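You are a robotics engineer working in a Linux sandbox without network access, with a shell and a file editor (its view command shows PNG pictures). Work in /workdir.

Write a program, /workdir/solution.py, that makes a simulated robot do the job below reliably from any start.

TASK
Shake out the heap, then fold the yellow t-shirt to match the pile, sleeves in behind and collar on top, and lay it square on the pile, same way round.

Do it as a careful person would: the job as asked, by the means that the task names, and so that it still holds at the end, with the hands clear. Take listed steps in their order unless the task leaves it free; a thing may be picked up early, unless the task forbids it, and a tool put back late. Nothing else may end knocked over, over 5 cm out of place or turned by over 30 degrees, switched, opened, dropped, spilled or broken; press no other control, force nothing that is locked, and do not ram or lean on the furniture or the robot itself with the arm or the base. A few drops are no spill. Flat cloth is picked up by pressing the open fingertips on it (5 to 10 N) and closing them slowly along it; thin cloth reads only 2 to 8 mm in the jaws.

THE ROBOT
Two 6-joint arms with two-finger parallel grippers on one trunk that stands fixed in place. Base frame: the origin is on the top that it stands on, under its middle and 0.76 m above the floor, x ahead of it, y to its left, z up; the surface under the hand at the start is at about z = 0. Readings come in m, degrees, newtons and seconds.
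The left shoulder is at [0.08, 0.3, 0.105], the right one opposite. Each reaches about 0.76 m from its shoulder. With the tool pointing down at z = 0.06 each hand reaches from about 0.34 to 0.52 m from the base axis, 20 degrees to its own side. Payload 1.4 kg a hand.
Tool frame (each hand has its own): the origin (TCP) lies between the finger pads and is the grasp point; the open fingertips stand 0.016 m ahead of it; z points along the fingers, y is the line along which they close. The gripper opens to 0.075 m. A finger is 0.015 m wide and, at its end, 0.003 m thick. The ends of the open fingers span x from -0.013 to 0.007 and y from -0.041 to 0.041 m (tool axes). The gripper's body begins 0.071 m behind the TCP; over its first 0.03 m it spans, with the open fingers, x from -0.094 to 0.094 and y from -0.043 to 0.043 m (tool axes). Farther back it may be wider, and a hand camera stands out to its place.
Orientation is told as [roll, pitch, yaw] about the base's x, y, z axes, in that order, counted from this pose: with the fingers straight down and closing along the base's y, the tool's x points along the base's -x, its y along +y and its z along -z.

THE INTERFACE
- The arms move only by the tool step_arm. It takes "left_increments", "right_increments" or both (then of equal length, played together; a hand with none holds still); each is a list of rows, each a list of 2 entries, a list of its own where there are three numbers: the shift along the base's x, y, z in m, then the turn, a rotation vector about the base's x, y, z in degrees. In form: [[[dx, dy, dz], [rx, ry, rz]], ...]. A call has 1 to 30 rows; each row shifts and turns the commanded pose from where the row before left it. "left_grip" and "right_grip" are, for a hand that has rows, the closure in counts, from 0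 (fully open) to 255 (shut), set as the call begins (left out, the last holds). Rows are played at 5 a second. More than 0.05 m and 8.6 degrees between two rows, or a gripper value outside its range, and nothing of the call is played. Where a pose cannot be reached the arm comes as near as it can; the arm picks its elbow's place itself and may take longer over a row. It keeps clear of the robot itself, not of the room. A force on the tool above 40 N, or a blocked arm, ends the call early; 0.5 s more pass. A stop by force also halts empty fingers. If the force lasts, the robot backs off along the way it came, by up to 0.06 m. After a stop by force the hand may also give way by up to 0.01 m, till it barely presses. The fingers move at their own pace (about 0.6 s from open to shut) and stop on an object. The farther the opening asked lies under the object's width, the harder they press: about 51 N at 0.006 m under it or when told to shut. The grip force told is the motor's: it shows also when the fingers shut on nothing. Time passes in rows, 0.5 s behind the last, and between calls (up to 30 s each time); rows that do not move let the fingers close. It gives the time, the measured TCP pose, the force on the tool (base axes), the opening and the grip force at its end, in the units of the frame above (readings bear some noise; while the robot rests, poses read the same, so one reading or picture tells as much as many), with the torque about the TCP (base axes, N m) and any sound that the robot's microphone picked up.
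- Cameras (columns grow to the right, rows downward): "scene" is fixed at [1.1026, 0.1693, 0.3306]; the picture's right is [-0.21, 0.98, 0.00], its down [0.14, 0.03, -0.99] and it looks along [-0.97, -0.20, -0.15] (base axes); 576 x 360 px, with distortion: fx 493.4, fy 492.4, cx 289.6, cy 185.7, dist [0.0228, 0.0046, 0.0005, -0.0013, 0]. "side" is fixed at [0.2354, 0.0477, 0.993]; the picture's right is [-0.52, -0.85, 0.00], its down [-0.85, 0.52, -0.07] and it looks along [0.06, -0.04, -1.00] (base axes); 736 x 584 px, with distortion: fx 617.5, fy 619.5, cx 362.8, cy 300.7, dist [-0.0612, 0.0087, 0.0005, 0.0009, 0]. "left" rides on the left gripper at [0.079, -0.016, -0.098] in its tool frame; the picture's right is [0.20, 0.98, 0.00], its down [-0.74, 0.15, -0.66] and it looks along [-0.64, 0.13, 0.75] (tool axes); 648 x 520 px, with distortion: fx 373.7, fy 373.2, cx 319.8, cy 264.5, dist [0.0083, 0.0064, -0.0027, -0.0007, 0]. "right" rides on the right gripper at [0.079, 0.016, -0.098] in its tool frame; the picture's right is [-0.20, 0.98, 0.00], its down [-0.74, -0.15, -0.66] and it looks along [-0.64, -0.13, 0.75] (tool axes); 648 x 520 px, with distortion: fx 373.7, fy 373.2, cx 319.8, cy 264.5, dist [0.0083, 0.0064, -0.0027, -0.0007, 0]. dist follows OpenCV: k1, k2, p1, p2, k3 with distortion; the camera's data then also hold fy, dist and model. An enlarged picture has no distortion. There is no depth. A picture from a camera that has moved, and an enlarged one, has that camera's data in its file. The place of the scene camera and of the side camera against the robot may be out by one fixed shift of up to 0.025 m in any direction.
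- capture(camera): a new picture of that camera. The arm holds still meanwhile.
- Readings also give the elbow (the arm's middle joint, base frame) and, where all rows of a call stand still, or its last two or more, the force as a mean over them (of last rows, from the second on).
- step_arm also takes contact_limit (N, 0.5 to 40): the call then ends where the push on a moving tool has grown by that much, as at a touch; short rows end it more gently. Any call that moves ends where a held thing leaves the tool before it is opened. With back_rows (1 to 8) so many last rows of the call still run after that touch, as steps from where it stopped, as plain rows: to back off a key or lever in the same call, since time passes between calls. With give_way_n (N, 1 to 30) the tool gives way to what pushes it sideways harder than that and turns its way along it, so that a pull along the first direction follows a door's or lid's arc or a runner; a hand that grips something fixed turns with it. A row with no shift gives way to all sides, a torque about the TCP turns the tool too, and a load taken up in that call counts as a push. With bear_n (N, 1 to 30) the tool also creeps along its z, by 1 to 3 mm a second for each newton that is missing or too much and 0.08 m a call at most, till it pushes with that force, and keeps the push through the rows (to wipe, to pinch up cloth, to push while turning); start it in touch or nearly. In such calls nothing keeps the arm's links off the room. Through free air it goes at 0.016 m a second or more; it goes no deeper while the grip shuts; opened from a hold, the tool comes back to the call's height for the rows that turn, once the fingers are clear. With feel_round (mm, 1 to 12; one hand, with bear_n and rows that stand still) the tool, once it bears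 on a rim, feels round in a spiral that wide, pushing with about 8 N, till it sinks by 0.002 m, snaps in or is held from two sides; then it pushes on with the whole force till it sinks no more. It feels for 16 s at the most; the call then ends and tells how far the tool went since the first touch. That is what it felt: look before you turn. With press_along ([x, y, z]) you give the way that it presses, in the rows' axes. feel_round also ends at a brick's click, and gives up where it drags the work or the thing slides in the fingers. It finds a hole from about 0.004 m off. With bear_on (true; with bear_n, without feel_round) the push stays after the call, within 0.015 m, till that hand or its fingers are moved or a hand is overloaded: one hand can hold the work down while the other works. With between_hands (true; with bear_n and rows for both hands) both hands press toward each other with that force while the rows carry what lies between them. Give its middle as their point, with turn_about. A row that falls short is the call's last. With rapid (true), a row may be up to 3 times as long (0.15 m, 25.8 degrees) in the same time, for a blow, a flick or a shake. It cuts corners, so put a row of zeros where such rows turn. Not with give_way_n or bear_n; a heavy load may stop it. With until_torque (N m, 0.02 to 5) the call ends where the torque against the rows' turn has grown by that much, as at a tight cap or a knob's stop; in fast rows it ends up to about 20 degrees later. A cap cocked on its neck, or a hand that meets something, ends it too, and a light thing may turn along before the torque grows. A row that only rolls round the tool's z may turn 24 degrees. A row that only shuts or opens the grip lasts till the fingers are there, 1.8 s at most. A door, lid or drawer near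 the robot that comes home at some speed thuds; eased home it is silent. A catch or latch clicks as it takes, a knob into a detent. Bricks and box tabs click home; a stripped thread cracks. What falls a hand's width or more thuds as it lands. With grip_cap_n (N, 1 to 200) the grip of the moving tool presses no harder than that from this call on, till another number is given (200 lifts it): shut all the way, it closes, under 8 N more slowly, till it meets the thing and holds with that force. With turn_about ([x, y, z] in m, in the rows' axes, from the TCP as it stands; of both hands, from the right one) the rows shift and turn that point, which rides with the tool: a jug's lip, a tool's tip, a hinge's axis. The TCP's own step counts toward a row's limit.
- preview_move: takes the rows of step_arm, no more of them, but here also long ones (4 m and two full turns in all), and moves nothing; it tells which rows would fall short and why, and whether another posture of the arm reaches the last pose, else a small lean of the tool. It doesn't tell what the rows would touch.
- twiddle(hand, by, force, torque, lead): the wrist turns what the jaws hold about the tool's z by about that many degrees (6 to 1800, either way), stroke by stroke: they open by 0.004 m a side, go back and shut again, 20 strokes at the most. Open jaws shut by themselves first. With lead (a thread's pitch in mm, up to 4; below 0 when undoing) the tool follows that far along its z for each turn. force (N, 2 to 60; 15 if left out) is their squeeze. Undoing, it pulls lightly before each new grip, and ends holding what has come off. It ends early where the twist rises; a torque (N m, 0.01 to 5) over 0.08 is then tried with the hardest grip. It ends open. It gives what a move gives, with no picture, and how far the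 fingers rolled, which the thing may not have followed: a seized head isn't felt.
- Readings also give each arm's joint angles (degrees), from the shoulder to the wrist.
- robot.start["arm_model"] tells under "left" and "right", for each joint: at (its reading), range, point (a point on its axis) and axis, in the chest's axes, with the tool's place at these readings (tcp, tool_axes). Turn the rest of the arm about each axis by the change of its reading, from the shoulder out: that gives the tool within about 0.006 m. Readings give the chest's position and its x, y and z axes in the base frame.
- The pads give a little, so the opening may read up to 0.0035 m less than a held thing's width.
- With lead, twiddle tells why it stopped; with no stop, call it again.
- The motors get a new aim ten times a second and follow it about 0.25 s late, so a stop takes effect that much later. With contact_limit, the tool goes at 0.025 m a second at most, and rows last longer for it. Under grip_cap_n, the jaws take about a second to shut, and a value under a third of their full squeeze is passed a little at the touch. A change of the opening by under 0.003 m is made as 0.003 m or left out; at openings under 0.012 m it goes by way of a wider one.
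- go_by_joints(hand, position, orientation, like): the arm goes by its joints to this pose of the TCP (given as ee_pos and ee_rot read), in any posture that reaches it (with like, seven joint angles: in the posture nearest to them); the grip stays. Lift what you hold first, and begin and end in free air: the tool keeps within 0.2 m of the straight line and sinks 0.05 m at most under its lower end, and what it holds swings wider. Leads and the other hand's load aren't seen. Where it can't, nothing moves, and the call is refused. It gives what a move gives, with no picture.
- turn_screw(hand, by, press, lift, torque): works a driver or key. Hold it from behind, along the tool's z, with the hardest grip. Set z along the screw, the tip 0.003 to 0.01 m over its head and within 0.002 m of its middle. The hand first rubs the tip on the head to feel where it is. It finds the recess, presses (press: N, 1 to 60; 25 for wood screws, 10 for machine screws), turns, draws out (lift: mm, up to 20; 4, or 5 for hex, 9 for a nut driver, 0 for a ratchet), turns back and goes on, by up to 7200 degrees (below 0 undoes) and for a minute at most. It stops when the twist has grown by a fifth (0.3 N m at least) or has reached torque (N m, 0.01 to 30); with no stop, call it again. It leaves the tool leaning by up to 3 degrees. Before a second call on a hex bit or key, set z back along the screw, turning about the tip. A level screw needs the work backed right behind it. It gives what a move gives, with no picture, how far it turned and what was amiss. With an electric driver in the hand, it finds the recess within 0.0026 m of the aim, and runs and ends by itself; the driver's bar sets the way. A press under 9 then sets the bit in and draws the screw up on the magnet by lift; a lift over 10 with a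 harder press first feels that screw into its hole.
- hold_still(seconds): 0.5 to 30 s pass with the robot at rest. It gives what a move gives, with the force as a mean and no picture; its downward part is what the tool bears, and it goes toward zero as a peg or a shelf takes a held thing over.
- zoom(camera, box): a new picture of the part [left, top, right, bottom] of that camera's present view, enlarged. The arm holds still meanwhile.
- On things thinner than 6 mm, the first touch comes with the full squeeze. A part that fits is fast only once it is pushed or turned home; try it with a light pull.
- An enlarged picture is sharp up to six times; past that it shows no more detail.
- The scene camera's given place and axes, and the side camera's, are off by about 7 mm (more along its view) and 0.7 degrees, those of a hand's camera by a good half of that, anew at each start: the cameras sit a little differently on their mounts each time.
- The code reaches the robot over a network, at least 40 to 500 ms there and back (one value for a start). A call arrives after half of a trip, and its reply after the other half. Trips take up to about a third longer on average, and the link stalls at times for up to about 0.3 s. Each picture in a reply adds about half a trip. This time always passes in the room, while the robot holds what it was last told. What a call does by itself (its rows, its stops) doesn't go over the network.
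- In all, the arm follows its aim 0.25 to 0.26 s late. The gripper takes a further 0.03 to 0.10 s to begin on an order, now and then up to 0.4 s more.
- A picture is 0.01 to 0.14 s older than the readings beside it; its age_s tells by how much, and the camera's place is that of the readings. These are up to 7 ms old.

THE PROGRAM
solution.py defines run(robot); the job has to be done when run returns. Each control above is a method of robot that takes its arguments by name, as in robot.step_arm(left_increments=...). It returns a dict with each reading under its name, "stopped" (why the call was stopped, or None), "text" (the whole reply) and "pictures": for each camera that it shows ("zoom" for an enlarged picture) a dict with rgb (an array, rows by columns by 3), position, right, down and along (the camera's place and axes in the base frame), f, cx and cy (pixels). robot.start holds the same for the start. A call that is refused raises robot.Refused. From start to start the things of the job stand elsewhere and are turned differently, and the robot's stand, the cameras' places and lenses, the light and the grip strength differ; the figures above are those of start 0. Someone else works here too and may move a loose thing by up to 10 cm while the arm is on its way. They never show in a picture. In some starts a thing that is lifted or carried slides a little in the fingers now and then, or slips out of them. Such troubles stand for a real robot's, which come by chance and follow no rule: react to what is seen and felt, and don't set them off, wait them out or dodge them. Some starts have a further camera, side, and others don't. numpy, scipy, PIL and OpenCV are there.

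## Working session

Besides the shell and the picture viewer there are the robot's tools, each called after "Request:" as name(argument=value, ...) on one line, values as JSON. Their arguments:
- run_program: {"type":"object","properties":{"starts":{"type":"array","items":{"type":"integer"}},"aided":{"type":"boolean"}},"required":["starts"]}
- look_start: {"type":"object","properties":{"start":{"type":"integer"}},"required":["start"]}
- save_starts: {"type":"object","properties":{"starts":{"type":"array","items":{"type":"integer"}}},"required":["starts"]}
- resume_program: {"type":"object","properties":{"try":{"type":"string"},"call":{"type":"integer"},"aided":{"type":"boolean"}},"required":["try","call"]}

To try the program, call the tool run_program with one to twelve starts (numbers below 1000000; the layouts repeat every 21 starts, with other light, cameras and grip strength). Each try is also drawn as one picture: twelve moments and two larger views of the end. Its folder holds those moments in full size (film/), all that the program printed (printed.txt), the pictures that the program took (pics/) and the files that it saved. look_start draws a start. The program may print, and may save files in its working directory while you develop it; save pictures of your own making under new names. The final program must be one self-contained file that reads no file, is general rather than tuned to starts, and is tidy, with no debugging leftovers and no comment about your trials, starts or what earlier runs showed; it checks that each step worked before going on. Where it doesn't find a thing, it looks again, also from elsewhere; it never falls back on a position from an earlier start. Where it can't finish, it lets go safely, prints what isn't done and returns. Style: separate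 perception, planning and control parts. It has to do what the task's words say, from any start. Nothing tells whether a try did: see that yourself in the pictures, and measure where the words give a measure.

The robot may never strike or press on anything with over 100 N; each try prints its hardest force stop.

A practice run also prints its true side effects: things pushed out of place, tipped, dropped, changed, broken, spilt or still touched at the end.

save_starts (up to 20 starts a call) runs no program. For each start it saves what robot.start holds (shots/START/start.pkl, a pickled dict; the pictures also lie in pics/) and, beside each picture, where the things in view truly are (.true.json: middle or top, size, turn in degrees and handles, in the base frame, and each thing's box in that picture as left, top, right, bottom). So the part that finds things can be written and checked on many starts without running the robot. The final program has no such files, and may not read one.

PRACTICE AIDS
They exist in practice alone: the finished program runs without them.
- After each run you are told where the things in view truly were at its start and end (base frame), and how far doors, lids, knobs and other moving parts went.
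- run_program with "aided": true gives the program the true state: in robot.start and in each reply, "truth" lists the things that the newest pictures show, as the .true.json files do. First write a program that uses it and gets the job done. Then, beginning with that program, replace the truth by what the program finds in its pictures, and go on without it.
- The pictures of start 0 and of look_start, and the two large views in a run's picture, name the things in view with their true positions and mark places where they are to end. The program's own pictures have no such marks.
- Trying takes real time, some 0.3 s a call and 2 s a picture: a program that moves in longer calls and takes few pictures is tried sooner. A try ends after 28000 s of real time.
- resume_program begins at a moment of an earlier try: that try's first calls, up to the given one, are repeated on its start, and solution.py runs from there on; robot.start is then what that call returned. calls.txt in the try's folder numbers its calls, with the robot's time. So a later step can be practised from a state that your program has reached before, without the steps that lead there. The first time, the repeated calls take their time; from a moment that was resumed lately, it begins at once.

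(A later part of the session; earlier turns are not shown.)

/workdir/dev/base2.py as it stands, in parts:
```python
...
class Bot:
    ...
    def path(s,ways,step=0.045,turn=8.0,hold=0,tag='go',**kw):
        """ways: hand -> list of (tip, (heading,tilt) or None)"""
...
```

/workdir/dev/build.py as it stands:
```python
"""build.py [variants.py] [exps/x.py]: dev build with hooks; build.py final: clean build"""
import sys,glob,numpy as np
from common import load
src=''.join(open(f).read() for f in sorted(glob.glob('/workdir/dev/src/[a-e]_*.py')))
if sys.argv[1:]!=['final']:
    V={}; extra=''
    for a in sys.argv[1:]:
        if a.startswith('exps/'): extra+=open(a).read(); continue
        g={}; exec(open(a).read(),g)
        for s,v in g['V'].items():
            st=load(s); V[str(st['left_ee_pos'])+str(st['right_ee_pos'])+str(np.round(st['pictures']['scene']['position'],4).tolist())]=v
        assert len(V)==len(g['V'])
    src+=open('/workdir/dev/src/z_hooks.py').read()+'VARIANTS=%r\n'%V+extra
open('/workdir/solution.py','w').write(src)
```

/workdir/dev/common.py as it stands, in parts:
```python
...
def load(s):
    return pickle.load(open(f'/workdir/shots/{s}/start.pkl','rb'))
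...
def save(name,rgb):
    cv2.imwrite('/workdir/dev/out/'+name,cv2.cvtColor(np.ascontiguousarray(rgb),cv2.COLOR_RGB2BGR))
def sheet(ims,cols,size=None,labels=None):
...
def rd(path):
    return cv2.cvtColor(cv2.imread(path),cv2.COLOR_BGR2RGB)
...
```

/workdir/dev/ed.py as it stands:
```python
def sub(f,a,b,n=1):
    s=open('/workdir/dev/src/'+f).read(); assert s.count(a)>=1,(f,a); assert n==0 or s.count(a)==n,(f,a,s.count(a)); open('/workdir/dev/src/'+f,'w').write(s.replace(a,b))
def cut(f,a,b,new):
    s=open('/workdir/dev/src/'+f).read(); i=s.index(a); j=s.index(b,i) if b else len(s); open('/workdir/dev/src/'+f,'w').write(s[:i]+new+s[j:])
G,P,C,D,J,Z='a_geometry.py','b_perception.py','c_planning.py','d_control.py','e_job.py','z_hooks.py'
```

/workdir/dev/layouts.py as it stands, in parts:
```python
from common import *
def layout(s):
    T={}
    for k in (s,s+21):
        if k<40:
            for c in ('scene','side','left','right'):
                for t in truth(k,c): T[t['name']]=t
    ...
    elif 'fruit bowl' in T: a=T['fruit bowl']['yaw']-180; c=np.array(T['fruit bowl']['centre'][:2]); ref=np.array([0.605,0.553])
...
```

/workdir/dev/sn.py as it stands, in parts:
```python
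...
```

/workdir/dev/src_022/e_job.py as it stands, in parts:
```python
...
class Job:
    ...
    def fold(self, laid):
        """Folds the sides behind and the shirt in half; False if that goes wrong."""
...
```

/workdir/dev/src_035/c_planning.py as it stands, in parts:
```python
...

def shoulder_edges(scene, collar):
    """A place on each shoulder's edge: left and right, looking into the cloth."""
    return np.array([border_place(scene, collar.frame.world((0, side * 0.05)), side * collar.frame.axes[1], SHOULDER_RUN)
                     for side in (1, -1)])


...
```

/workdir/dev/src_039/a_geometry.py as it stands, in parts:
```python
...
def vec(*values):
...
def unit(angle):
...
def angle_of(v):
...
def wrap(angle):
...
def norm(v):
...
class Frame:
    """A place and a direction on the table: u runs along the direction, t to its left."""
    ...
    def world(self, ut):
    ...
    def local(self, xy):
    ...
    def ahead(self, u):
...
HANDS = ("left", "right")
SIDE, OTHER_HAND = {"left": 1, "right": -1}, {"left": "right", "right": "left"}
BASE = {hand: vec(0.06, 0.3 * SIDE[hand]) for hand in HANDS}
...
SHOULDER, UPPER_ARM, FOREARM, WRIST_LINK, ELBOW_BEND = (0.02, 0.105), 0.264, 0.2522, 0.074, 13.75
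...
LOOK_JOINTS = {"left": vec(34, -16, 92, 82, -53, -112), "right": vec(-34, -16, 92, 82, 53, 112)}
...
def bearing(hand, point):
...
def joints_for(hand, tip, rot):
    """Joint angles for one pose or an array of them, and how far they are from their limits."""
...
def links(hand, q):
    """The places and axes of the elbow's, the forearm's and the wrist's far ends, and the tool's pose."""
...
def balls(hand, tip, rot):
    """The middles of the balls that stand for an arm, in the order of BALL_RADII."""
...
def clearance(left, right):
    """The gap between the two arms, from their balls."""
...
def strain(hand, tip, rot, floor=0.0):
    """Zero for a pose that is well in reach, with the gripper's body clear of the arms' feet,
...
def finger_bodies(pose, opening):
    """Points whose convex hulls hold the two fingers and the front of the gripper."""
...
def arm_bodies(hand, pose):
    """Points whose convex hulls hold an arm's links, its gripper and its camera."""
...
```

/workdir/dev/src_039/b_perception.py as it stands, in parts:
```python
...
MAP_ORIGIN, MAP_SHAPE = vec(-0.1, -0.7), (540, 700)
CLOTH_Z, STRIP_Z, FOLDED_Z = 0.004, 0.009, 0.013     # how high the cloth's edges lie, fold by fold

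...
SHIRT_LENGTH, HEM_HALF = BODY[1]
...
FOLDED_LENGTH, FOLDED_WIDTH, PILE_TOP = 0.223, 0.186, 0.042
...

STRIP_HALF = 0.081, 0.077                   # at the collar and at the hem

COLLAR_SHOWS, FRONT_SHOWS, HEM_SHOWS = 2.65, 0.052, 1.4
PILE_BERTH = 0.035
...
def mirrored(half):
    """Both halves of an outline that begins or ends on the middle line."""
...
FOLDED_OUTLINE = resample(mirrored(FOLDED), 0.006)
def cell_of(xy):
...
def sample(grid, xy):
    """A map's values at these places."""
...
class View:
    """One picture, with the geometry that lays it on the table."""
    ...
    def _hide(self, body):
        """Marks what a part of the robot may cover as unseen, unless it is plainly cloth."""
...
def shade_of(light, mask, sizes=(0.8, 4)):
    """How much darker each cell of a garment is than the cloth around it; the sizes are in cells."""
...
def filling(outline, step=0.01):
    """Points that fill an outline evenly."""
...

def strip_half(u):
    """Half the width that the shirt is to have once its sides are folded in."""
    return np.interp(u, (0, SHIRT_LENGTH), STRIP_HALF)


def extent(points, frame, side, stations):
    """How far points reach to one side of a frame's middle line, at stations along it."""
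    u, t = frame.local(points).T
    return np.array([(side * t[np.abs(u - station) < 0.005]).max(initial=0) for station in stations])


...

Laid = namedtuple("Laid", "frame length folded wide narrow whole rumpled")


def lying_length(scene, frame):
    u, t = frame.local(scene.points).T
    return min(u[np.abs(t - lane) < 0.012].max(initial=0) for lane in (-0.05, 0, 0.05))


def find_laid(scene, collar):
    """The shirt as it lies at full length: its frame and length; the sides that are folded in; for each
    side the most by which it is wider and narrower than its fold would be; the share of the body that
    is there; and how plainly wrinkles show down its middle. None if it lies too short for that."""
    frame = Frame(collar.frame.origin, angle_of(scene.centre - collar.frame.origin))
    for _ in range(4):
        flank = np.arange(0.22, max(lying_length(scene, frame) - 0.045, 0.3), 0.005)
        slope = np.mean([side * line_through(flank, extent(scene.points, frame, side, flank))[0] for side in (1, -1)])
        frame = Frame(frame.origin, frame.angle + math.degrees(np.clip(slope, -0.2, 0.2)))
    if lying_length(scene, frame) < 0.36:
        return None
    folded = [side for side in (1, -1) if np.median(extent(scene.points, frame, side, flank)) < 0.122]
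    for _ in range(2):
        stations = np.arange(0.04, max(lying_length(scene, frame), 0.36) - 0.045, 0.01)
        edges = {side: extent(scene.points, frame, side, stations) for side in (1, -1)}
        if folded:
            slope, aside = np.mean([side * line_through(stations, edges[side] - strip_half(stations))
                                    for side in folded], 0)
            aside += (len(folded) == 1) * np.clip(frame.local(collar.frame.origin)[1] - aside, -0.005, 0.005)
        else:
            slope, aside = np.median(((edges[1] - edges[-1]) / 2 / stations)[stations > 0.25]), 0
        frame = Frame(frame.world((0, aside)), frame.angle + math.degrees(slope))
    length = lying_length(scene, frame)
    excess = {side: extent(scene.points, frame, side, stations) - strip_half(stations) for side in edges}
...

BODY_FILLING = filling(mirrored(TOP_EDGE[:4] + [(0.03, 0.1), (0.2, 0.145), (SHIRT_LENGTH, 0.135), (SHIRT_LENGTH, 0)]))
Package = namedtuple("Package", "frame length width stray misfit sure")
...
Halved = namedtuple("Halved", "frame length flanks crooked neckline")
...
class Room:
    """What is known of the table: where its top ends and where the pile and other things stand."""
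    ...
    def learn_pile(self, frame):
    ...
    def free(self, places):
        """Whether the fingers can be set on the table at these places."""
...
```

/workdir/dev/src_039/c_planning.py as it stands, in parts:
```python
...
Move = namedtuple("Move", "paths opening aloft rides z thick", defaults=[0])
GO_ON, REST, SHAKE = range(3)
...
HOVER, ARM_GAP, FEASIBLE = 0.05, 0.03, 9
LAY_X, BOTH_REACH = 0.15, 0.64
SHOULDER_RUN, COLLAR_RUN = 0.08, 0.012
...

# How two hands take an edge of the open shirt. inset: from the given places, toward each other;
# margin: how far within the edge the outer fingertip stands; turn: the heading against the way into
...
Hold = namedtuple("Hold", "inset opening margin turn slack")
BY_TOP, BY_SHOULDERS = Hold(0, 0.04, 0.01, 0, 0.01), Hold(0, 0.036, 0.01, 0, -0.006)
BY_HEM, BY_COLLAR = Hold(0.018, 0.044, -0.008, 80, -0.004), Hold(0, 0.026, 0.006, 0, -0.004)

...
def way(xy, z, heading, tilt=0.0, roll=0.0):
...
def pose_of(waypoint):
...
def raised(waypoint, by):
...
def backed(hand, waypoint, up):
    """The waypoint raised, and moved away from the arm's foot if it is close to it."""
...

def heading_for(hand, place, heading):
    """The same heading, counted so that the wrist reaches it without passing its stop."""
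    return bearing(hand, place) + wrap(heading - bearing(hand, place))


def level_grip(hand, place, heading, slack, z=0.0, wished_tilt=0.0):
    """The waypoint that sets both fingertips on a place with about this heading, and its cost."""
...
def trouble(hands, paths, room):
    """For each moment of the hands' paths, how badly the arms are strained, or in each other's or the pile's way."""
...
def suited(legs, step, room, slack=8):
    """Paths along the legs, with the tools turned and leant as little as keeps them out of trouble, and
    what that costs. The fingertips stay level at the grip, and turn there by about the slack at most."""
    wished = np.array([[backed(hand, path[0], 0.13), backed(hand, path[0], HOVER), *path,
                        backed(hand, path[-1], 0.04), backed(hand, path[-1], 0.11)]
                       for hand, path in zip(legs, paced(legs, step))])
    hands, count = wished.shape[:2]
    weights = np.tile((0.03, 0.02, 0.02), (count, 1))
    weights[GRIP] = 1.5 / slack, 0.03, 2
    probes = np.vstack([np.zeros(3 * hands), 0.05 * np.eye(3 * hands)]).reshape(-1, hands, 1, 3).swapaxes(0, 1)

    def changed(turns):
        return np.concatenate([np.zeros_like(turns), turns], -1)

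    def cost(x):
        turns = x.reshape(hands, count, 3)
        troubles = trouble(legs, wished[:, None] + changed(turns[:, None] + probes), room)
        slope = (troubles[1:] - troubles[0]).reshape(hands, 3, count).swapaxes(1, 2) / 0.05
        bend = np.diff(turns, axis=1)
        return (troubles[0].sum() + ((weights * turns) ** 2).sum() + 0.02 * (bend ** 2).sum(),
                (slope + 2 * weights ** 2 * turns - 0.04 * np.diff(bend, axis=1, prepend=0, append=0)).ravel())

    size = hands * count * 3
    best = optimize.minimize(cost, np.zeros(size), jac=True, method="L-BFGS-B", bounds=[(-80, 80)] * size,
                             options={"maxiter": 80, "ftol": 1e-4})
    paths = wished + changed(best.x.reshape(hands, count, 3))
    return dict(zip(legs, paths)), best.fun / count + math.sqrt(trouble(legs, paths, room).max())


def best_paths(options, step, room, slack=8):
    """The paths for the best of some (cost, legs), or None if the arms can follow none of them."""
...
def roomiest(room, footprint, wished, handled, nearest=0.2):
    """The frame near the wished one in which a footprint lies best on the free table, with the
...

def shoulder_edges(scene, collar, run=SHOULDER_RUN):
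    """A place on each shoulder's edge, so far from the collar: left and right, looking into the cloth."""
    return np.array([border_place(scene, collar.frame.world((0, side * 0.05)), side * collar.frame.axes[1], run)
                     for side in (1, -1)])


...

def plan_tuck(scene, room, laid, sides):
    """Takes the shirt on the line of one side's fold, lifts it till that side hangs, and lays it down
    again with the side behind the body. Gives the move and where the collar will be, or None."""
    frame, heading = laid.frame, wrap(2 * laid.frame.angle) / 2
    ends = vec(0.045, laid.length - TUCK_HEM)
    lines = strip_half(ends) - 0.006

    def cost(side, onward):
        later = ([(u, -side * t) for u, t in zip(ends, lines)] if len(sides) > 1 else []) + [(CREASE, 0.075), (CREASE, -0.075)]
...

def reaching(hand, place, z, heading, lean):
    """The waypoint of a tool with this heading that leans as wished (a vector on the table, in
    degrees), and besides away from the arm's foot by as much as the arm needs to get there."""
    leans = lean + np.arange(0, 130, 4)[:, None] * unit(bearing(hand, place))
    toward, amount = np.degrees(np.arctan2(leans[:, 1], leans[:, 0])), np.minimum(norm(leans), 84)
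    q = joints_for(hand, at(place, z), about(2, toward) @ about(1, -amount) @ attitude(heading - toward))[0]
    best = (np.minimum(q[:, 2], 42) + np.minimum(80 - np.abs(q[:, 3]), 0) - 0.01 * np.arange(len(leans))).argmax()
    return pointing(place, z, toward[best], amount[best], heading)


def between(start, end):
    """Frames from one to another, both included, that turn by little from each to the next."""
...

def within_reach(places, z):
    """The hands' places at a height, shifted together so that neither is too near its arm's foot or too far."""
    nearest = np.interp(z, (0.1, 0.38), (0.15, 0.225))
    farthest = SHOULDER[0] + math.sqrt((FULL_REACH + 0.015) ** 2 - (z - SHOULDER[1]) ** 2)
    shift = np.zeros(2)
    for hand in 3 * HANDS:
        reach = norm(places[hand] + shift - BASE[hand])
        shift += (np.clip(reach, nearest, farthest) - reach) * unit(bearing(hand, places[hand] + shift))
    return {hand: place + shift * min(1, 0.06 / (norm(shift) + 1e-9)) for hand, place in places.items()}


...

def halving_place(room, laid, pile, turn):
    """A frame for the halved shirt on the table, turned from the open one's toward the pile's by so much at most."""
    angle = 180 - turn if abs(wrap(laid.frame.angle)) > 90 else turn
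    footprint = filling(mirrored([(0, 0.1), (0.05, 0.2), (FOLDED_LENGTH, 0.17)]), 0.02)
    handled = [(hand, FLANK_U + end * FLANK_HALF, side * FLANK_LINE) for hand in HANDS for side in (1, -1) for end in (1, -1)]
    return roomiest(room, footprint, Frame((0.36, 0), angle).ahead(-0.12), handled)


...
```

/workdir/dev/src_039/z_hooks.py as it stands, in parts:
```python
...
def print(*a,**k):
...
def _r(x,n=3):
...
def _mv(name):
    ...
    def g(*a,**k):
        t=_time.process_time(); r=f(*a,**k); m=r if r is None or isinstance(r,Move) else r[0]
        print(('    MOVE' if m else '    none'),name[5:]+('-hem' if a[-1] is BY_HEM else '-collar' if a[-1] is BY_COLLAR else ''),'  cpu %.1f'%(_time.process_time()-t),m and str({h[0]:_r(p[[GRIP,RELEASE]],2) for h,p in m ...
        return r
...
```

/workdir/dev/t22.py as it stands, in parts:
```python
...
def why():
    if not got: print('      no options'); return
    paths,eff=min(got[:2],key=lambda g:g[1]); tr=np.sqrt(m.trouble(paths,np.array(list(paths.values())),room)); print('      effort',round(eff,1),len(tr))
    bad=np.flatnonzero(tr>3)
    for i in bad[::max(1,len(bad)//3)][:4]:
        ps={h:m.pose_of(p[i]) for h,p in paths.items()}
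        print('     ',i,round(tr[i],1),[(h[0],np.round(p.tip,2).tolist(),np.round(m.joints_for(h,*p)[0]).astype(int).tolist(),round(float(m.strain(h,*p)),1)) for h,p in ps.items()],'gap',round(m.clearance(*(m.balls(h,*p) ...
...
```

View /workdir/dev/out/m.png

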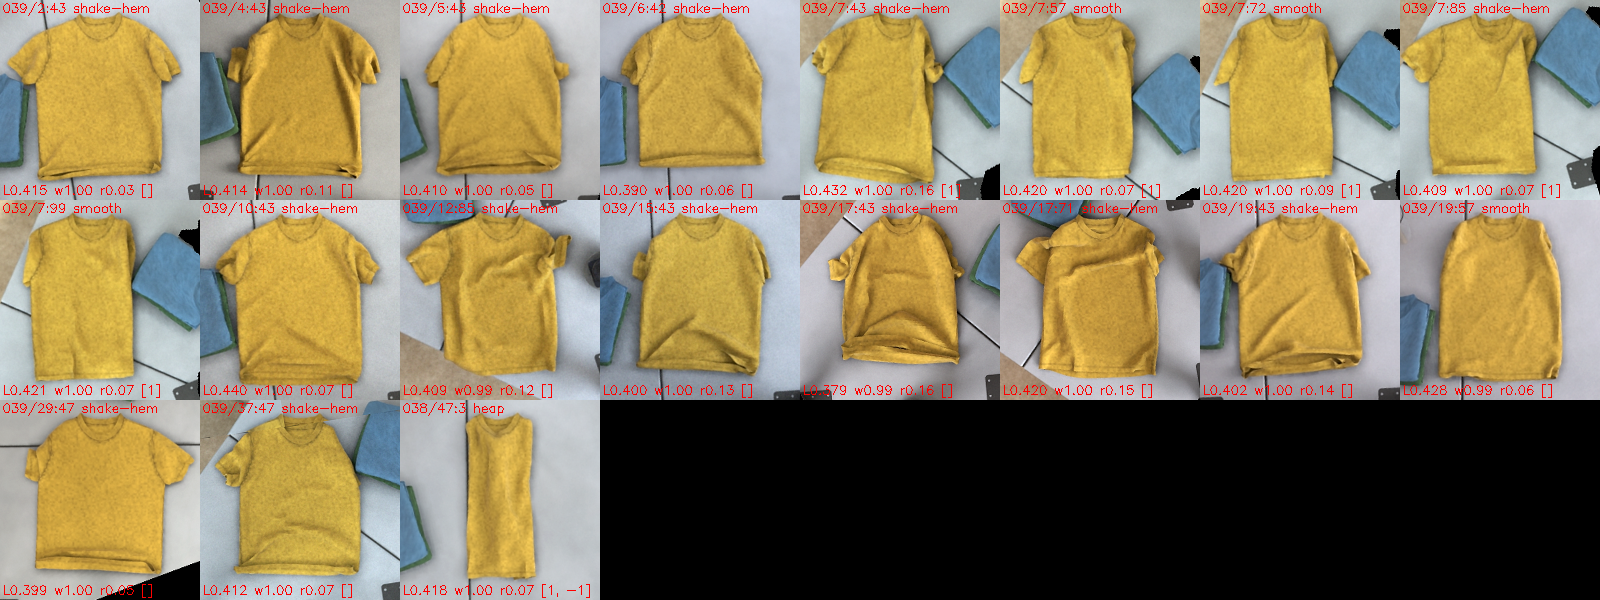

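```bash
cd /workdir/dev; python3 endv.py 039 2,5,10,19,29,37,12 400 package; rm -f log.txt; for s in 2 5 10 19 29 37; do echo == $s; grep -E "MOVE wrap|find_pile|find_package|off_square|offset_seen|find_halved" ../runs/039_start$s/log.txt | tail -7 | cut -c1-230; grep END ../runs/039_start$s/log.txt | grep -oE "'(folded blue|yellow) t-shirt': \{[^}]*\}" | cut -c1-330; done
```

```text
(800, 1600, 3)
== 2
    find_halved [([0.451,-0.112],141.7),0.2228,[0.155,0.163],0.0017,0.0827]
    find_pile [([0.447,0.255],170.1),1.0,0.0015,True]
    MOVE wrap   cpu 1.0 {'l': [[0.26,-0.06,0.0,-38.13,39.5,0.04],[0.26,0.22,0.07,-14.43,23.8,27.5]],'r': [[0.36,-0.14,0.0,-41.21,-28.87,0.04],[0.38,0.2,0.07,5.22,-13.13,63.73]]}
    offset_seen [[0.006,-0.01],0.0051]
    offset_seen [[-0.002,0.008],0.0007]
    find_package [([0.448,0.27],174.9),0.2155,0.2065,0.0076,0.0076,True]
    off_square 0.9512
'yellow t-shirt': {'name': 'yellow t-shirt', 'centre': [0.328, 0.272, 0.057], 'corners': [[0.435, 0.166, 0.051], [0.427, 0.36, 0.067], [0.244, 0.374, 0.035], [0.223, 0.193, 0.067]], 'top_z': 0.098, 'own_corners': [[0.412, 0.303, 0.043], [0.403, 0.251, 0.056], [0.349, 0.3, 0.06], [0.349, 0.3, 0.043]], 'lies_open': 0.29, 'neck': [
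'folded blue t-shirt': {'name': 'folded blue t-shirt', 'centre': [0.34, 0.272, 0.031], 'size': [0.189, 0.229, 0.021], 'yaw': -100.0, 'tilt': 0, 'foot_top_z': [0.021, 0.042]}
== 5
    find_halved [([0.452,-0.078],140.0),0.2221,[0.155,0.155],0.0022,0.0687]
    find_pile [([0.398,0.338],-160.1),1.0,0.0019,True]
    MOVE wrap   cpu 3.1 {'l': [[0.26,-0.02,0.0,-39.61,37.27,-0.02],[0.25,0.21,0.07,1.16,41.83,26.39]],'r': [[0.36,-0.1,0.0,-40.76,-32.06,0.04],[0.37,0.25,0.07,21.94,3.76,76.07]]}
    offset_seen [[0.008,-0.012],0.0047]
    offset_seen [[0.0,0.0],0.0007]
    find_package [([0.404,0.329],-158.6),0.2154,0.1837,0.0064,0.0065,True]
    off_square 0.6301
'yellow t-shirt': {'name': 'yellow t-shirt', 'centre': [0.304, 0.285, 0.06], 'corners': [[0.23, 0.176, 0.08], [0.431, 0.245, 0.05], [0.35, 0.413, 0.053], [0.187, 0.278, 0.059]], 'top_z': 0.091, 'own_corners': [[0.395, 0.334, 0.05], [0.365, 0.265, 0.057], [0.32, 0.328, 0.062], [0.358, 0.332, 0.043]], 'lies_open': 0.25, 'neck': [0
'folded blue t-shirt': {'name': 'folded blue t-shirt', 'centre': [0.3, 0.301, 0.031], 'size': [0.189, 0.229, 0.021], 'yaw': -70.0, 'tilt': 0, 'foot_top_z': [0.021, 0.042]}
== 10
    find_halved [([0.458,-0.112],137.6),0.2279,[0.168,0.14],0.0013,0.0763]
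    find_pile [([0.467,0.283],-170.2),1.0,0.0016,True]
    MOVE wrap   cpu 1.3 {'l': [[0.27,-0.05,0.0,-42.14,37.72,0.01],[0.3,0.18,0.07,-3.11,30.83,24.6]],'r': [[0.36,-0.13,0.0,-44.91,-30.69,0.01],[0.42,0.2,0.07,14.77,4.44,73.05]]}
    offset_seen [[0.002,-0.002],0.0064]
    offset_seen [[-0.008,0.014],0.0011]
    find_package [([0.469,0.29],-170.7),0.2221,0.2027,0.0088,0.0047,True]
    off_square 0.7414
'yellow t-shirt': {'name': 'yellow t-shirt', 'centre': [0.355, 0.273, 0.057], 'corners': [[0.263, 0.177, 0.072], [0.49, 0.203, 0.063], [0.42, 0.381, 0.047], [0.245, 0.34, 0.047]], 'top_z': 0.092, 'own_corners': [[0.434, 0.321, 0.048], [0.426, 0.291, 0.056], [0.399, 0.302, 0.063], [0.387, 0.298, 0.042]], 'lies_open': 0.28, 'neck'
'folded blue t-shirt': {'name': 'folded blue t-shirt', 'centre': [0.357, 0.27, 0.031], 'size': [0.189, 0.229, 0.021], 'yaw': -80.0, 'tilt': 0, 'foot_top_z': [0.021, 0.042]}
== 19
    offset_seen [[-0.002,0.002],0.0012]
    find_halved [([0.45,-0.115],141.5),0.2306,[0.161,0.157],0.0012,0.0648]
    MOVE wrap   cpu 2.4 {'l': [[0.26,-0.07,0.0,-38.4,39.15,-0.01],[0.26,0.21,0.07,-11.91,25.94,27.73]],'r': [[0.36,-0.14,0.0,-41.3,-28.96,0.02],[0.38,0.2,0.07,8.86,-11.55,62.26]]}
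    offset_seen [[0.004,0.0],0.0077]
    offset_seen [[-0.004,0.0],0.0011]
    find_package [([0.449,0.273],175.7),0.229,0.2112,0.0096,0.0084,True]
    off_square 0.8558
'yellow t-shirt': {'name': 'yellow t-shirt', 'centre': [0.33, 0.273, 0.054], 'corners': [[0.438, 0.164, 0.055], [0.443, 0.363, 0.053], [0.245, 0.381, 0.067], [0.217, 0.187, 0.071]], 'top_z': 0.082, 'own_corners': [[0.401, 0.295, 0.043], [0.38, 0.224, 0.052], [0.363, 0.32, 0.061], [0.372, 0.29, 0.043]], 'lies_open': 0.31, 'neck':
'folded blue t-shirt': {'name': 'folded blue t-shirt', 'centre': [0.34, 0.27, 0.031], 'size': [0.189, 0.229, 0.021], 'yaw': -96.0, 'tilt': 0, 'foot_top_z': [0.021, 0.042]}
== 29
    find_halved [([0.457,-0.077],142.0),0.2201,[0.148,0.172],0.0017,0.0797]
    find_pile [([0.697,-0.141],78.7),1.0,0.0023,True]
    MOVE wrap   cpu 1.3 {'l': [[0.27,-0.03,0.0,-37.97,41.1,-0.01],[0.66,0.05,0.07,-121.37,28.46,55.31]],'r': [[0.36,-0.11,0.0,134.85,30.85,-0.04],[0.64,-0.07,0.07,95.78,36.41,-45.66]]}
    offset_seen [[-0.002,0.01],0.0066]
    offset_seen [[0.004,0.006],0.0048]
    find_package [([0.72,-0.115],86.9),0.2224,0.1849,0.0094,0.0052,True]
    off_square 1.8042
'yellow t-shirt': {'name': 'yellow t-shirt', 'centre': [0.716, 0.003, 0.057], 'corners': [[0.631, -0.116, 0.052], [0.748, -0.128, 0.054], [0.8, 0.092, 0.067], [0.636, 0.096, 0.057]], 'top_z': 0.084, 'own_corners': [[0.731, -0.064, 0.043], [0.669, -0.09, 0.047], [0.738, -0.002, 0.061], [0.761, -0.01, 0.043]], 'lies_open': 0.25, '
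'folded blue t-shirt': {'name': 'folded blue t-shirt', 'centre': [0.713, -0.03, 0.031], 'size': [0.189, 0.229, 0.021], 'yaw': 169.0, 'tilt': 0, 'foot_top_z': [0.021, 0.042]}
== 37
    find_halved [([0.451,-0.069],137.7),0.2278,[0.141,0.141],0.0017,0.0968]
    find_pile [([0.378,-0.408],65.0),0.875,0.0015,True]
    MOVE wrap   cpu 1.7 {'l': [[0.26,-0.01,0.0,-42.28,39.71,-0.01],[0.39,-0.21,0.07,-127.19,31.89,37.68]],'r': [[0.36,-0.09,0.0,-34.15,-27.84,-0.03],[0.34,-0.33,0.07,-103.76,-34.21,34.22]]}
    offset_seen [[-0.004,0.008],0.0048]
    offset_seen [[0.0,-0.012],0.0023]
    find_package [([0.369,-0.398],62.6),0.2566,0.2144,0.0157,0.0082,True]
    off_square 0.974
'yellow t-shirt': {'name': 'yellow t-shirt', 'centre': [0.433, -0.296, 0.062], 'corners': [[0.385, -0.186, 0.066], [0.299, -0.363, 0.061], [0.454, -0.422, 0.052], [0.54, -0.21, 0.056]], 'top_z': 0.104, 'own_corners': [[0.384, -0.277, 0.045], [0.501, -0.266, 0.057], [0.376, -0.362, 0.046], [0.466, -0.3, 0.043]], 'lies_open': 0.3,
'folded blue t-shirt': {'name': 'folded blue t-shirt', 'centre': [0.43, -0.29, 0.031], 'size': [0.189, 0.229, 0.021], 'yaw': 151.0, 'tilt': 0, 'foot_top_z': [0.021, 0.042]}
```

View /workdir/dev/out/m.png

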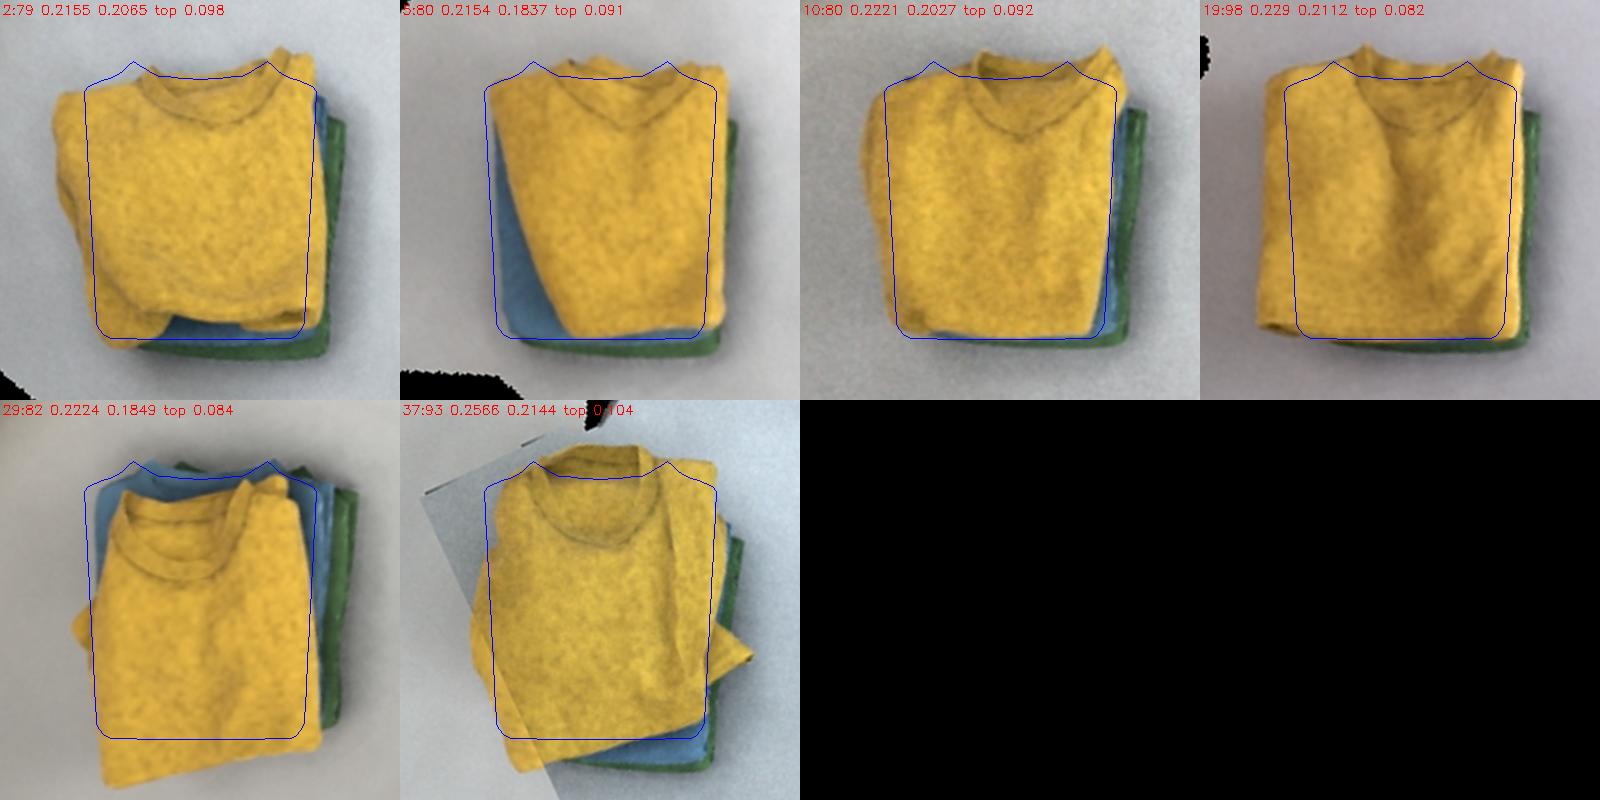

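```bash
cd /workdir/dev; python3 sn.py 039 2,5,10,19,37 'air|halved' 320 "[-5,-3,-2,-1]" >/dev/null; python3 - <<'E'
import glob,sys
sys.path.insert(0,'/workdir/dev')
from common import *
ims=[]
for s in (2,5,10,19,37):
    fs=sorted(glob.glob(f'../runs/039_start{s}/snap_*.png')); hv=[f for f in fs if 'halved' in f][:1]; air=[f for f in fs if 'air' in f][-3:]
    for f in hv+air:
        im=cv2.resize(rd(f),(266,266),interpolation=cv2.INTER_AREA); m=im.astype(np.float32); im=np.clip(m*225/np.percentile(m,99),0,255).astype(np.uint8).copy()
        cv2.putText(im,f'{s}:'+f.split('/')[-1][5:-4],(2,14),0,0.5,(255,0,0),1); ims.append(im)
save('m.png',sheet(ims,4))
E
```

```text
(no output)
```

View /workdir/dev/out/m.png

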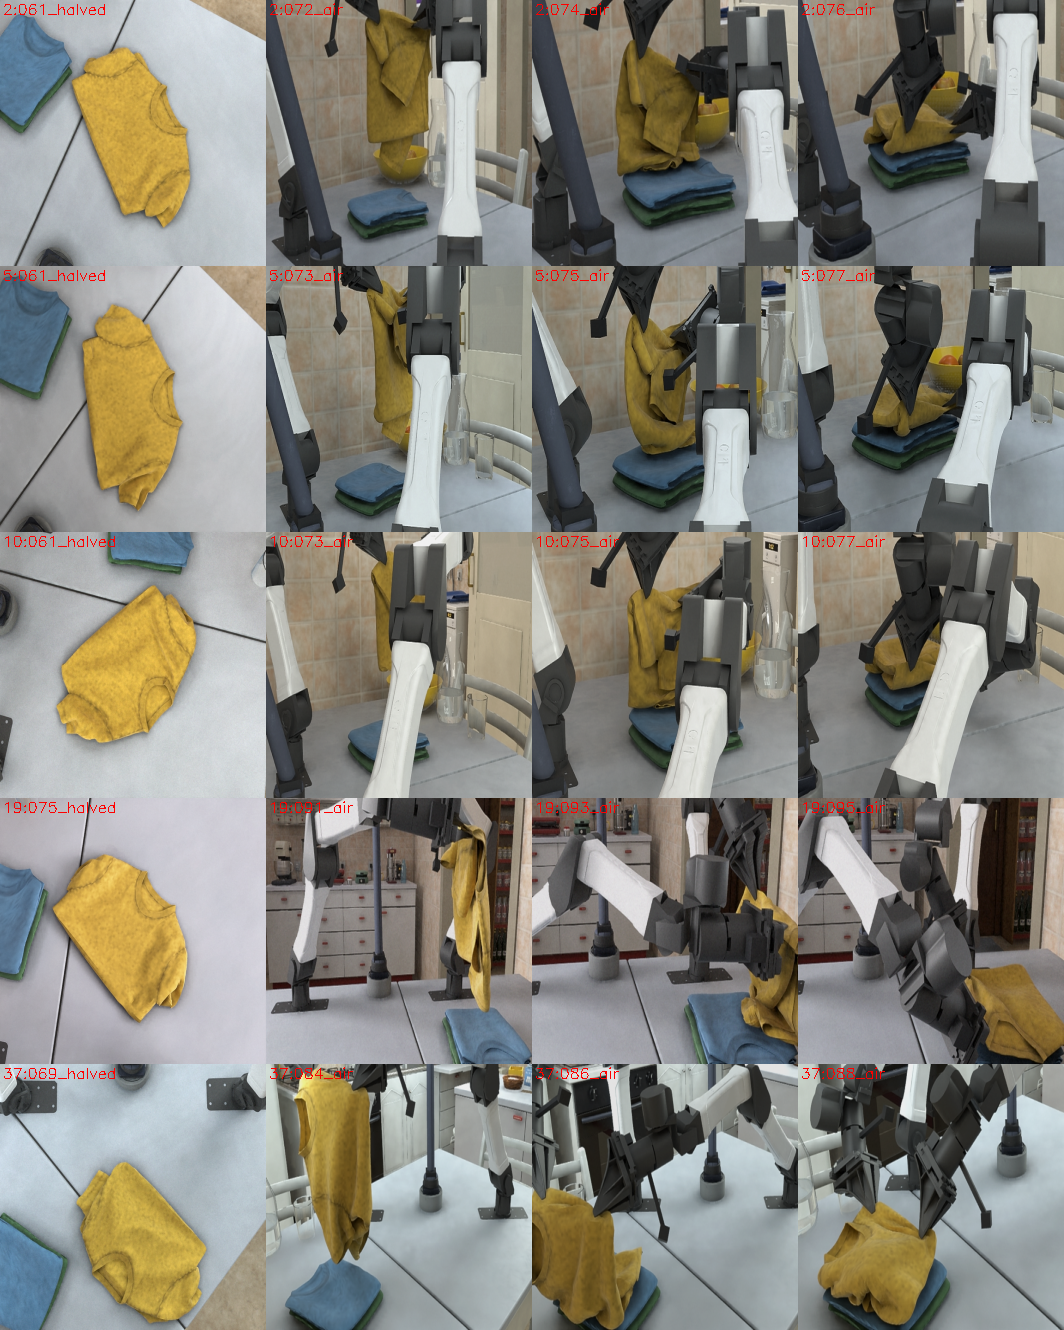

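```bash
cd /workdir/dev; cat > e40.py <<'E'
from ed import *
# ---- perception
sub(P,"CLOTH_Z, STRIP_Z, FOLDED_Z = 0.004, 0.009, 0.013     # how high the cloth's edges lie, fold by fold","CLOTH_Z, HALVED_Z, FOLDED_Z = 0.004, 0.009, 0.016    # how high the cloth's edges lie, fold by fold")
sub(P,"STRIP_HALF = 0.081, 0.077                   # at the collar and at the hem\n\n","")
cut(P,"def strip_half(u):","def extent(","")
cut(P,'Laid = namedtuple("Laid"','def lying_length','Laid = namedtuple("Laid", "frame length waist whole rumpled")\n\n\n')
cut(P,"def find_laid(scene, collar):","BODY_FILLING =",'''def find_laid(scene, collar):
    """The shirt as it lies open: its frame and length; how far it reaches to the narrower side at
    half its length; the share of the body that is there; and how plainly wrinkles show on the chest."""
    frame = Frame(collar.frame.origin, angle_of(scene.centre - collar.frame.origin))
    for _ in range(3):
        stations = np.arange(0.22, max(lying_length(scene, frame) - 0.045, 0.3), 0.01)
        left, right = (extent(scene.points, frame, side, stations) for side in (1, -1))
        frame = Frame(frame.origin, frame.angle + math.degrees(np.median((left - right) / 2 / stations)))
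    length, wrinkles = lying_length(scene, frame), shade_of(scene.light, scene.shirt, (1.5, 6))
    body, chest = BODY_FILLING[BODY_FILLING[:, 0] < length], filling(mirrored([(0.085, 0.1), (0.26, 0.1)]), 0.004)
    return Laid(frame, length, min(extent(scene.points, frame, side, [SHIRT_LENGTH / 2])[0] for side in (1, -1)),
                np.mean(sample(scene.depth, frame.world(body)) > -0.004) if len(body) else 0,
                np.percentile(np.abs(sample(wrinkles, frame.world(chest))), 97))


''')
# ---- planning
cut(C,"def plan_tuck(","def reaching(","")
cut(C,"def within_reach(","def halving_place(",'''def within_reach(places, z, back):
    """The hands' places at a height, shifted together so that neither is too near its arm's foot or too
    far from it. Low down they only give way in the direction back."""
    nearest = np.interp(z, (0.25, 0.38), (0.1, 0.225))
    farthest = SHOULDER[0] + math.sqrt(FAR_REACH ** 2 - (z - SHOULDER[1]) ** 2)
    shift = np.zeros(2)
    for hand in 4 * HANDS:
        reach = norm(places[hand] + shift - BASE[hand])
        step = (np.clip(reach, nearest, farthest) - reach) * unit(bearing(hand, places[hand] + shift))
        shift += step if z > 0.25 else back * max(step @ back, 0)
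    return shift * min(1, 0.06 / (norm(shift) + 1e-9))


def plan_pair(room, source, half, stations):
    """Paths that take the cloth at two places abreast of a frame, so far from its middle line, and bring
    that frame through stations: (frame, height, the fingers' lean toward its back). None if the arms cannot."""
    if not room.free(source.world([(0, half), (0, -half)])).all():
        return None
    splay = SPLAY * (0.13 - half) / 0.085

    def leg(hand, side, turn):
        def places(frame):
            return {hand: frame.world((0, side * half)), OTHER_HAND[hand]: frame.world((0, -side * half))}

        heading = heading_for(hand, places(source)[hand], source.angle + turn)
        onward = []
        for frame, z, lean in stations:
            shift = within_reach(places(frame), z, frame.axes[0]) * (z > 0.12)
            onward.append(reaching(hand, places(frame)[hand] + shift, z + (0.19 < z < 0.25) * norm(shift) / 2,
                                   heading + wrap(frame.angle - source.angle), vec(-lean, -side * splay) @ frame.axes))
        grip = level_grip(hand, places(source)[hand], heading, 15, 0, np.clip(onward[0][4], -30, 30))[0]
        return np.array([grip, raised(grip, 0.025)] + onward)

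    options = []
    for side in (1, -1):
        for legs in itertools.product(*([leg(hand, side * SIDE[hand], turn) for turn in (90, -90)] for hand in HANDS)):
            options.append((np.sqrt(trouble(HANDS, np.array(legs), room)).mean(), dict(zip(HANDS, legs))))
    options.sort(key=lambda option: option[0])
    return best_paths([(0, legs) for rough, legs in options[:3] if rough < min(options[0][0] + 30, 60)], 0.035, room, 12)


def plan_halve(room, laid, goal):
    """Takes the open shirt at two places across its middle, lifts it till both halves hang, and draws it
    down onto the table, ends first, so that it lies at the goal with its lower half behind."""
    source = laid.frame.ahead(WAIST)
    stations = [(source.ahead(-0.05), 0.11, 0)]
    stations += [(frame, HALVING[0][1], 5) for frame in between(source.ahead(-0.15), goal.ahead(HALVING[0][0]))]
    stations += [(goal.ahead(u), z, lean) for u, z, lean in HALVING[1:]]
    paths = plan_pair(room, source, min(WAIST_HALF, laid.waist - 0.022), stations)
    return paths and Move(paths, WAIST_BITE, REST, True, HALVED_Z)


def flank(frame, side, t):
    """The frame on a halved shirt's side fold, so far from its middle line, that looks outward."""
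    return Frame(frame.world((FLANK_U, side * t)), frame.angle + side * 90)


def near_side(pile):
    """The side of the pile that faces the robot."""
    return min((1, -1), key=lambda side: norm(flank(pile, side, 0.1).origin))


def plan_wrap(room, halved, pile, side):
    """Takes the halved shirt on the line of one side's fold and lifts it till it hangs. Lays the other
    side on the pile, the body back over that, and the held side behind the body as it comes down."""
    source, goal = flank(halved.frame, side, FLANK_LINE), flank(pile, side, FLANK_END)
    stations = [(source.ahead(-0.05), 0.11, 0), (source.ahead(-0.12), 0.26, 10)]
    stations += [(frame, PILE_TOP + WRAPPING[0][1], WRAPPING[0][2])
                 for frame in between(source.ahead(-0.14), goal.ahead(-WRAPPING[0][0]))]
    stations += [(goal.ahead(-d), PILE_TOP + z, lean) for d, z, lean in WRAPPING[1:]]
    paths = plan_pair(room, source, FLANK_HALF, stations)
    return paths and Move(paths, FLANK_BITE, REST, False, PILE_TOP + FOLDED_Z, TWO_LAYERS)


''')
cut(C,"def halving_place(",None,'''def halving_place(room, laid):
    """A frame for the halved shirt on the table, aslant so that the hands get at either side's fold."""
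    angle = 180 - ASLANT if abs(wrap(laid.frame.angle)) > 90 else ASLANT
    footprint = filling(mirrored([(0, 0.1), (0.05, 0.2), (FOLDED_LENGTH, 0.17)]), 0.02)
    handled = [(hand, FLANK_U + end * FLANK_HALF, side * FLANK_LINE) for hand in HANDS for side in (1, -1) for end in (1, -1)]
    return roomiest(room, footprint, Frame((0.36, 0), angle).ahead(-0.12), handled)
''')
cut(C,"LAY_X, BOTH_REACH","# How two hands take",'''LAY_X, FAR_REACH = 0.15, 0.745
SHOULDER_RUN = 0.08
ASLANT, SPLAY = 40, 30
TWO_LAYERS = 0.003

# Halving: where the hands take the shirt, and their way down as (u, z, lean).
WAIST, WAIST_HALF, WAIST_BITE = 0.224, 0.112, 0.034
HALVING = ((-0.06, 0.24, 5), (-0.04, 0.205, 10), (0.06, 0.16, 15), (0.15, 0.08, 20), (0.195, 0.035, 25), (0.212, 0.014, 25))

# Wrapping: where the hands take the halved shirt and leave it, and their way down as
# (distance across the pile from where they leave it, height over the pile, lean).
FLANK_U, FLANK_HALF, FLANK_LINE, FLANK_END, FLANK_BITE = 0.1225, 0.07, 0.087, 0.061, 0.06
WRAPPING = ((-0.05, 0.335, 30), (0.0, 0.27, 30), (0.06, 0.205, 30), (0.16, 0.165, 30), (0.16, 0.135, 30),
            (0.12, 0.095, 30), (0.05, 0.052, 35), (0, 0.028, 35))

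''')
sub(C,"BY_HEM, BY_COLLAR = Hold(0.018, 0.044, -0.008, 80, -0.004), Hold(0, 0.026, 0.006, 0, -0.004)","BY_HEM = Hold(0.018, 0.044, -0.008, 80, -0.004)")
sub(C,"def shoulder_edges(scene, collar, run=SHOULDER_RUN):\n    \"\"\"A place on each shoulder's edge, so far from the collar: left and right, looking into the cloth.\"\"\"","def shoulder_edges(scene, collar):\n    \"\"\"A place on each shoulder's edge: left and right, looking into the cloth.\"\"\"")
sub(C,"side * collar.frame.axes[1], run)","side * collar.frame.axes[1], SHOULDER_RUN)")
sub(C,"""def heading_for(""",'''def withdrawn(hand, waypoint, up):
    """The waypoint raised, and drawn back out of the cloth the way that the fingers lean."""
    return backed(hand, waypoint - way(0.03 * pose_of(waypoint).rot[:2, 2], 0, 0), up)


def heading_for(''')
sub(C,"backed(hand, path[-1], 0.04), backed(hand, path[-1], 0.11)]","withdrawn(hand, path[-1], 0.04), withdrawn(hand, path[-1], 0.11)]")
sub(Z,"'-hem' if a[-1] is BY_HEM else '-collar' if a[-1] is BY_COLLAR else ''","'-hem' if a[-1] is BY_HEM else ''")
E
python3 e40.py; python3 build.py
cat > t23.py <<'E'
"""feasibility of halve/wrap for saved starts, and what the side camera sees of the pile (parked / at the landing)"""
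import sys,os,time
from plib2 import *
from layouts import layout
np.set_printoptions(linewidth=200,suppress=True)
_s=m.suited; got=[]
def s2(legs,step,room,slack=8):
    r=_s(legs,step,room,slack); got.append(r); return r
m.suited=s2
def why():
    if not got: print('      no options'); return
    paths,eff=min(got[:2],key=lambda g:g[1]); tr=np.sqrt(m.trouble(paths,np.array(list(paths.values())),room)); print('      effort',round(eff,1),len(tr))
    bad=np.flatnonzero(tr>3)
    for i in bad[::max(1,len(bad)//3)][:4]:
        ps={h:m.pose_of(p[i]) for h,p in paths.items()}
        print('     ',i,round(tr[i],1),[(h[0],np.round(p.tip,2).tolist(),np.round(m.joints_for(h,*p)[0]).astype(int).tolist(),round(float(m.strain(h,*p)),1)) for h,p in ps.items()],'gap',round(m.clearance(*(m.balls(h,*p) for h,p in ps.items())).min(),3))
for kv in sys.argv[2:]:
    if '=' in kv: setattr(m,kv.split('=')[0],eval(kv.split('=')[1]))
ims=[]
for n in eval('list(['+sys.argv[1]+'])'):
    tp,T=layout(n%21); b=T.get('folded blue t-shirt') or dict(centre=[0.75,0.02],yaw=169); pile=m.Frame(b['centre'][:2],b['yaw']-90).ahead(-0.1115)
    tp=layout(0)[0]+0.02 if tp is None else tp
    room=m.Room(); room.labels[:]=m.OTHER; cv2.fillPoly(room.labels,[np.round(m.cell_of(tp)[:,::-1]).astype(np.int32)],m.TABLE); room.learn_pile(pile)
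    handled=[(h,u,m.SIDE[h]*t) for h in m.HANDS for u,t in((0.012,0.13),(0.4,0.085))]
    lay=m.roomiest(room,m.HEM_FIRST,m.Frame((m.LAY_X,0),0),handled); F=m.Frame(lay.world((0.425,0)),lay.angle+180)
    if 'near' in sys.argv: F=m.roomiest(room,m.COLLAR_FIRST,m.Frame((m.LAY_X,0),0),handled)
    laid=m.Laid(F,0.43,0.15,1,0); goal=m.halving_place(room,laid); o=f'{n} pile {m._r(pile.ahead(0.1115))} goal {m._r(goal.ahead(0.12))}'
    if 'w' not in sys.argv: got.clear(); r=m.plan_halve(room,laid,goal); o+=f' halve {bool(r)} {[round(g[1],1) for g in got]}'
    got.clear(); side=m.near_side(pile); mv=m.plan_wrap(room,m.Halved(goal,0.225,0,0,0),pile,side); o+=f' wrap {bool(mv)} {[round(g[1],1) for g in got]}'
    if mv:
        G=m.flank(pile,side,m.FLANK_END); d=-np.mean([G.local(p[:,:2])[:,0] for p in mv.paths.values()],0); z=mv.paths['left'][:,2]; k=np.flatnonzero(z>z.max()-0.001)[-1]; o+=' dmax %.3f'%d[k:].max()
        for k in range(n,48,21):
            pic=load(k)['pictures']['side']; res=[]
            for poses in ({h:m.links(h,m.LOOK_JOINTS[h])[-1] for h in m.HANDS},{h:m.pose_of(p[m.RELEASE]) for h,p in mv.paths.items()}):
                v=m.View('side',pic); v.labels[:]=m.TABLE
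                for h,p in poses.items():
                    for body in m.finger_bodies(p,0.005)+m.arm_bodies(h,p): v._hide(body)
                lab=v.laid(v.labels,0.055); seen=m.sample((lab!=m.UNSEEN).astype(np.float32),pile.world(m.FOLDED_OUTLINE))>0.5; far=m.FOLDED_OUTLINE[:,1]*side<-0.07
                res.append((round(seen.mean(),2),round(seen[far].mean(),2)))
            o+=f' | {k}: {res[0][0]} {res[1]}'
            g=(np.arange(130)+0.5)/130*0.32-0.16; Tt,U=np.meshgrid(g,g); c=m.cell_of(pile.world(np.dstack([U+0.1115,Tt]))).astype(np.float32)
            im=np.dstack([cv2.remap((lab!=0).astype(np.uint8)*200,c[...,1],c[...,0],cv2.INTER_NEAREST)]*3).copy(); cv2.polylines(im,[np.round((m.FOLDED_OUTLINE[:,::-1]-(0,0.1115)+0.16)/0.32*130).astype(np.int32)],True,(0,0,255),1); cv2.putText(im,f'{k} s{side}',(2,12),0,0.4,(255,0,0),1); ims.append(im)
    print(o.replace(', ',','))
    if os.environ.get('WHY'): why()
save('m.png',sheet(ims,12))
E
python3 t23.py '*range(21)'; rm -f log.txt
```

```text
Traceback (most recent call last):
  File "/workdir/dev/t23.py", line 33, in <module>
    pic=load(k)['pictures']['side']; res=[]
        ~~~~^^^
  File "/workdir/dev/common.py", line 3, in load
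    return pickle.load(open(f'/workdir/shots/{s}/start.pkl','rb'))
                       ~~~~^^^^^^^^^^^^^^^^^^^^^^^^^^^^^^^^^^^^^^
FileNotFoundError: [Errno 2] No such file or directory: '/workdir/shots/42/start.pkl'
```

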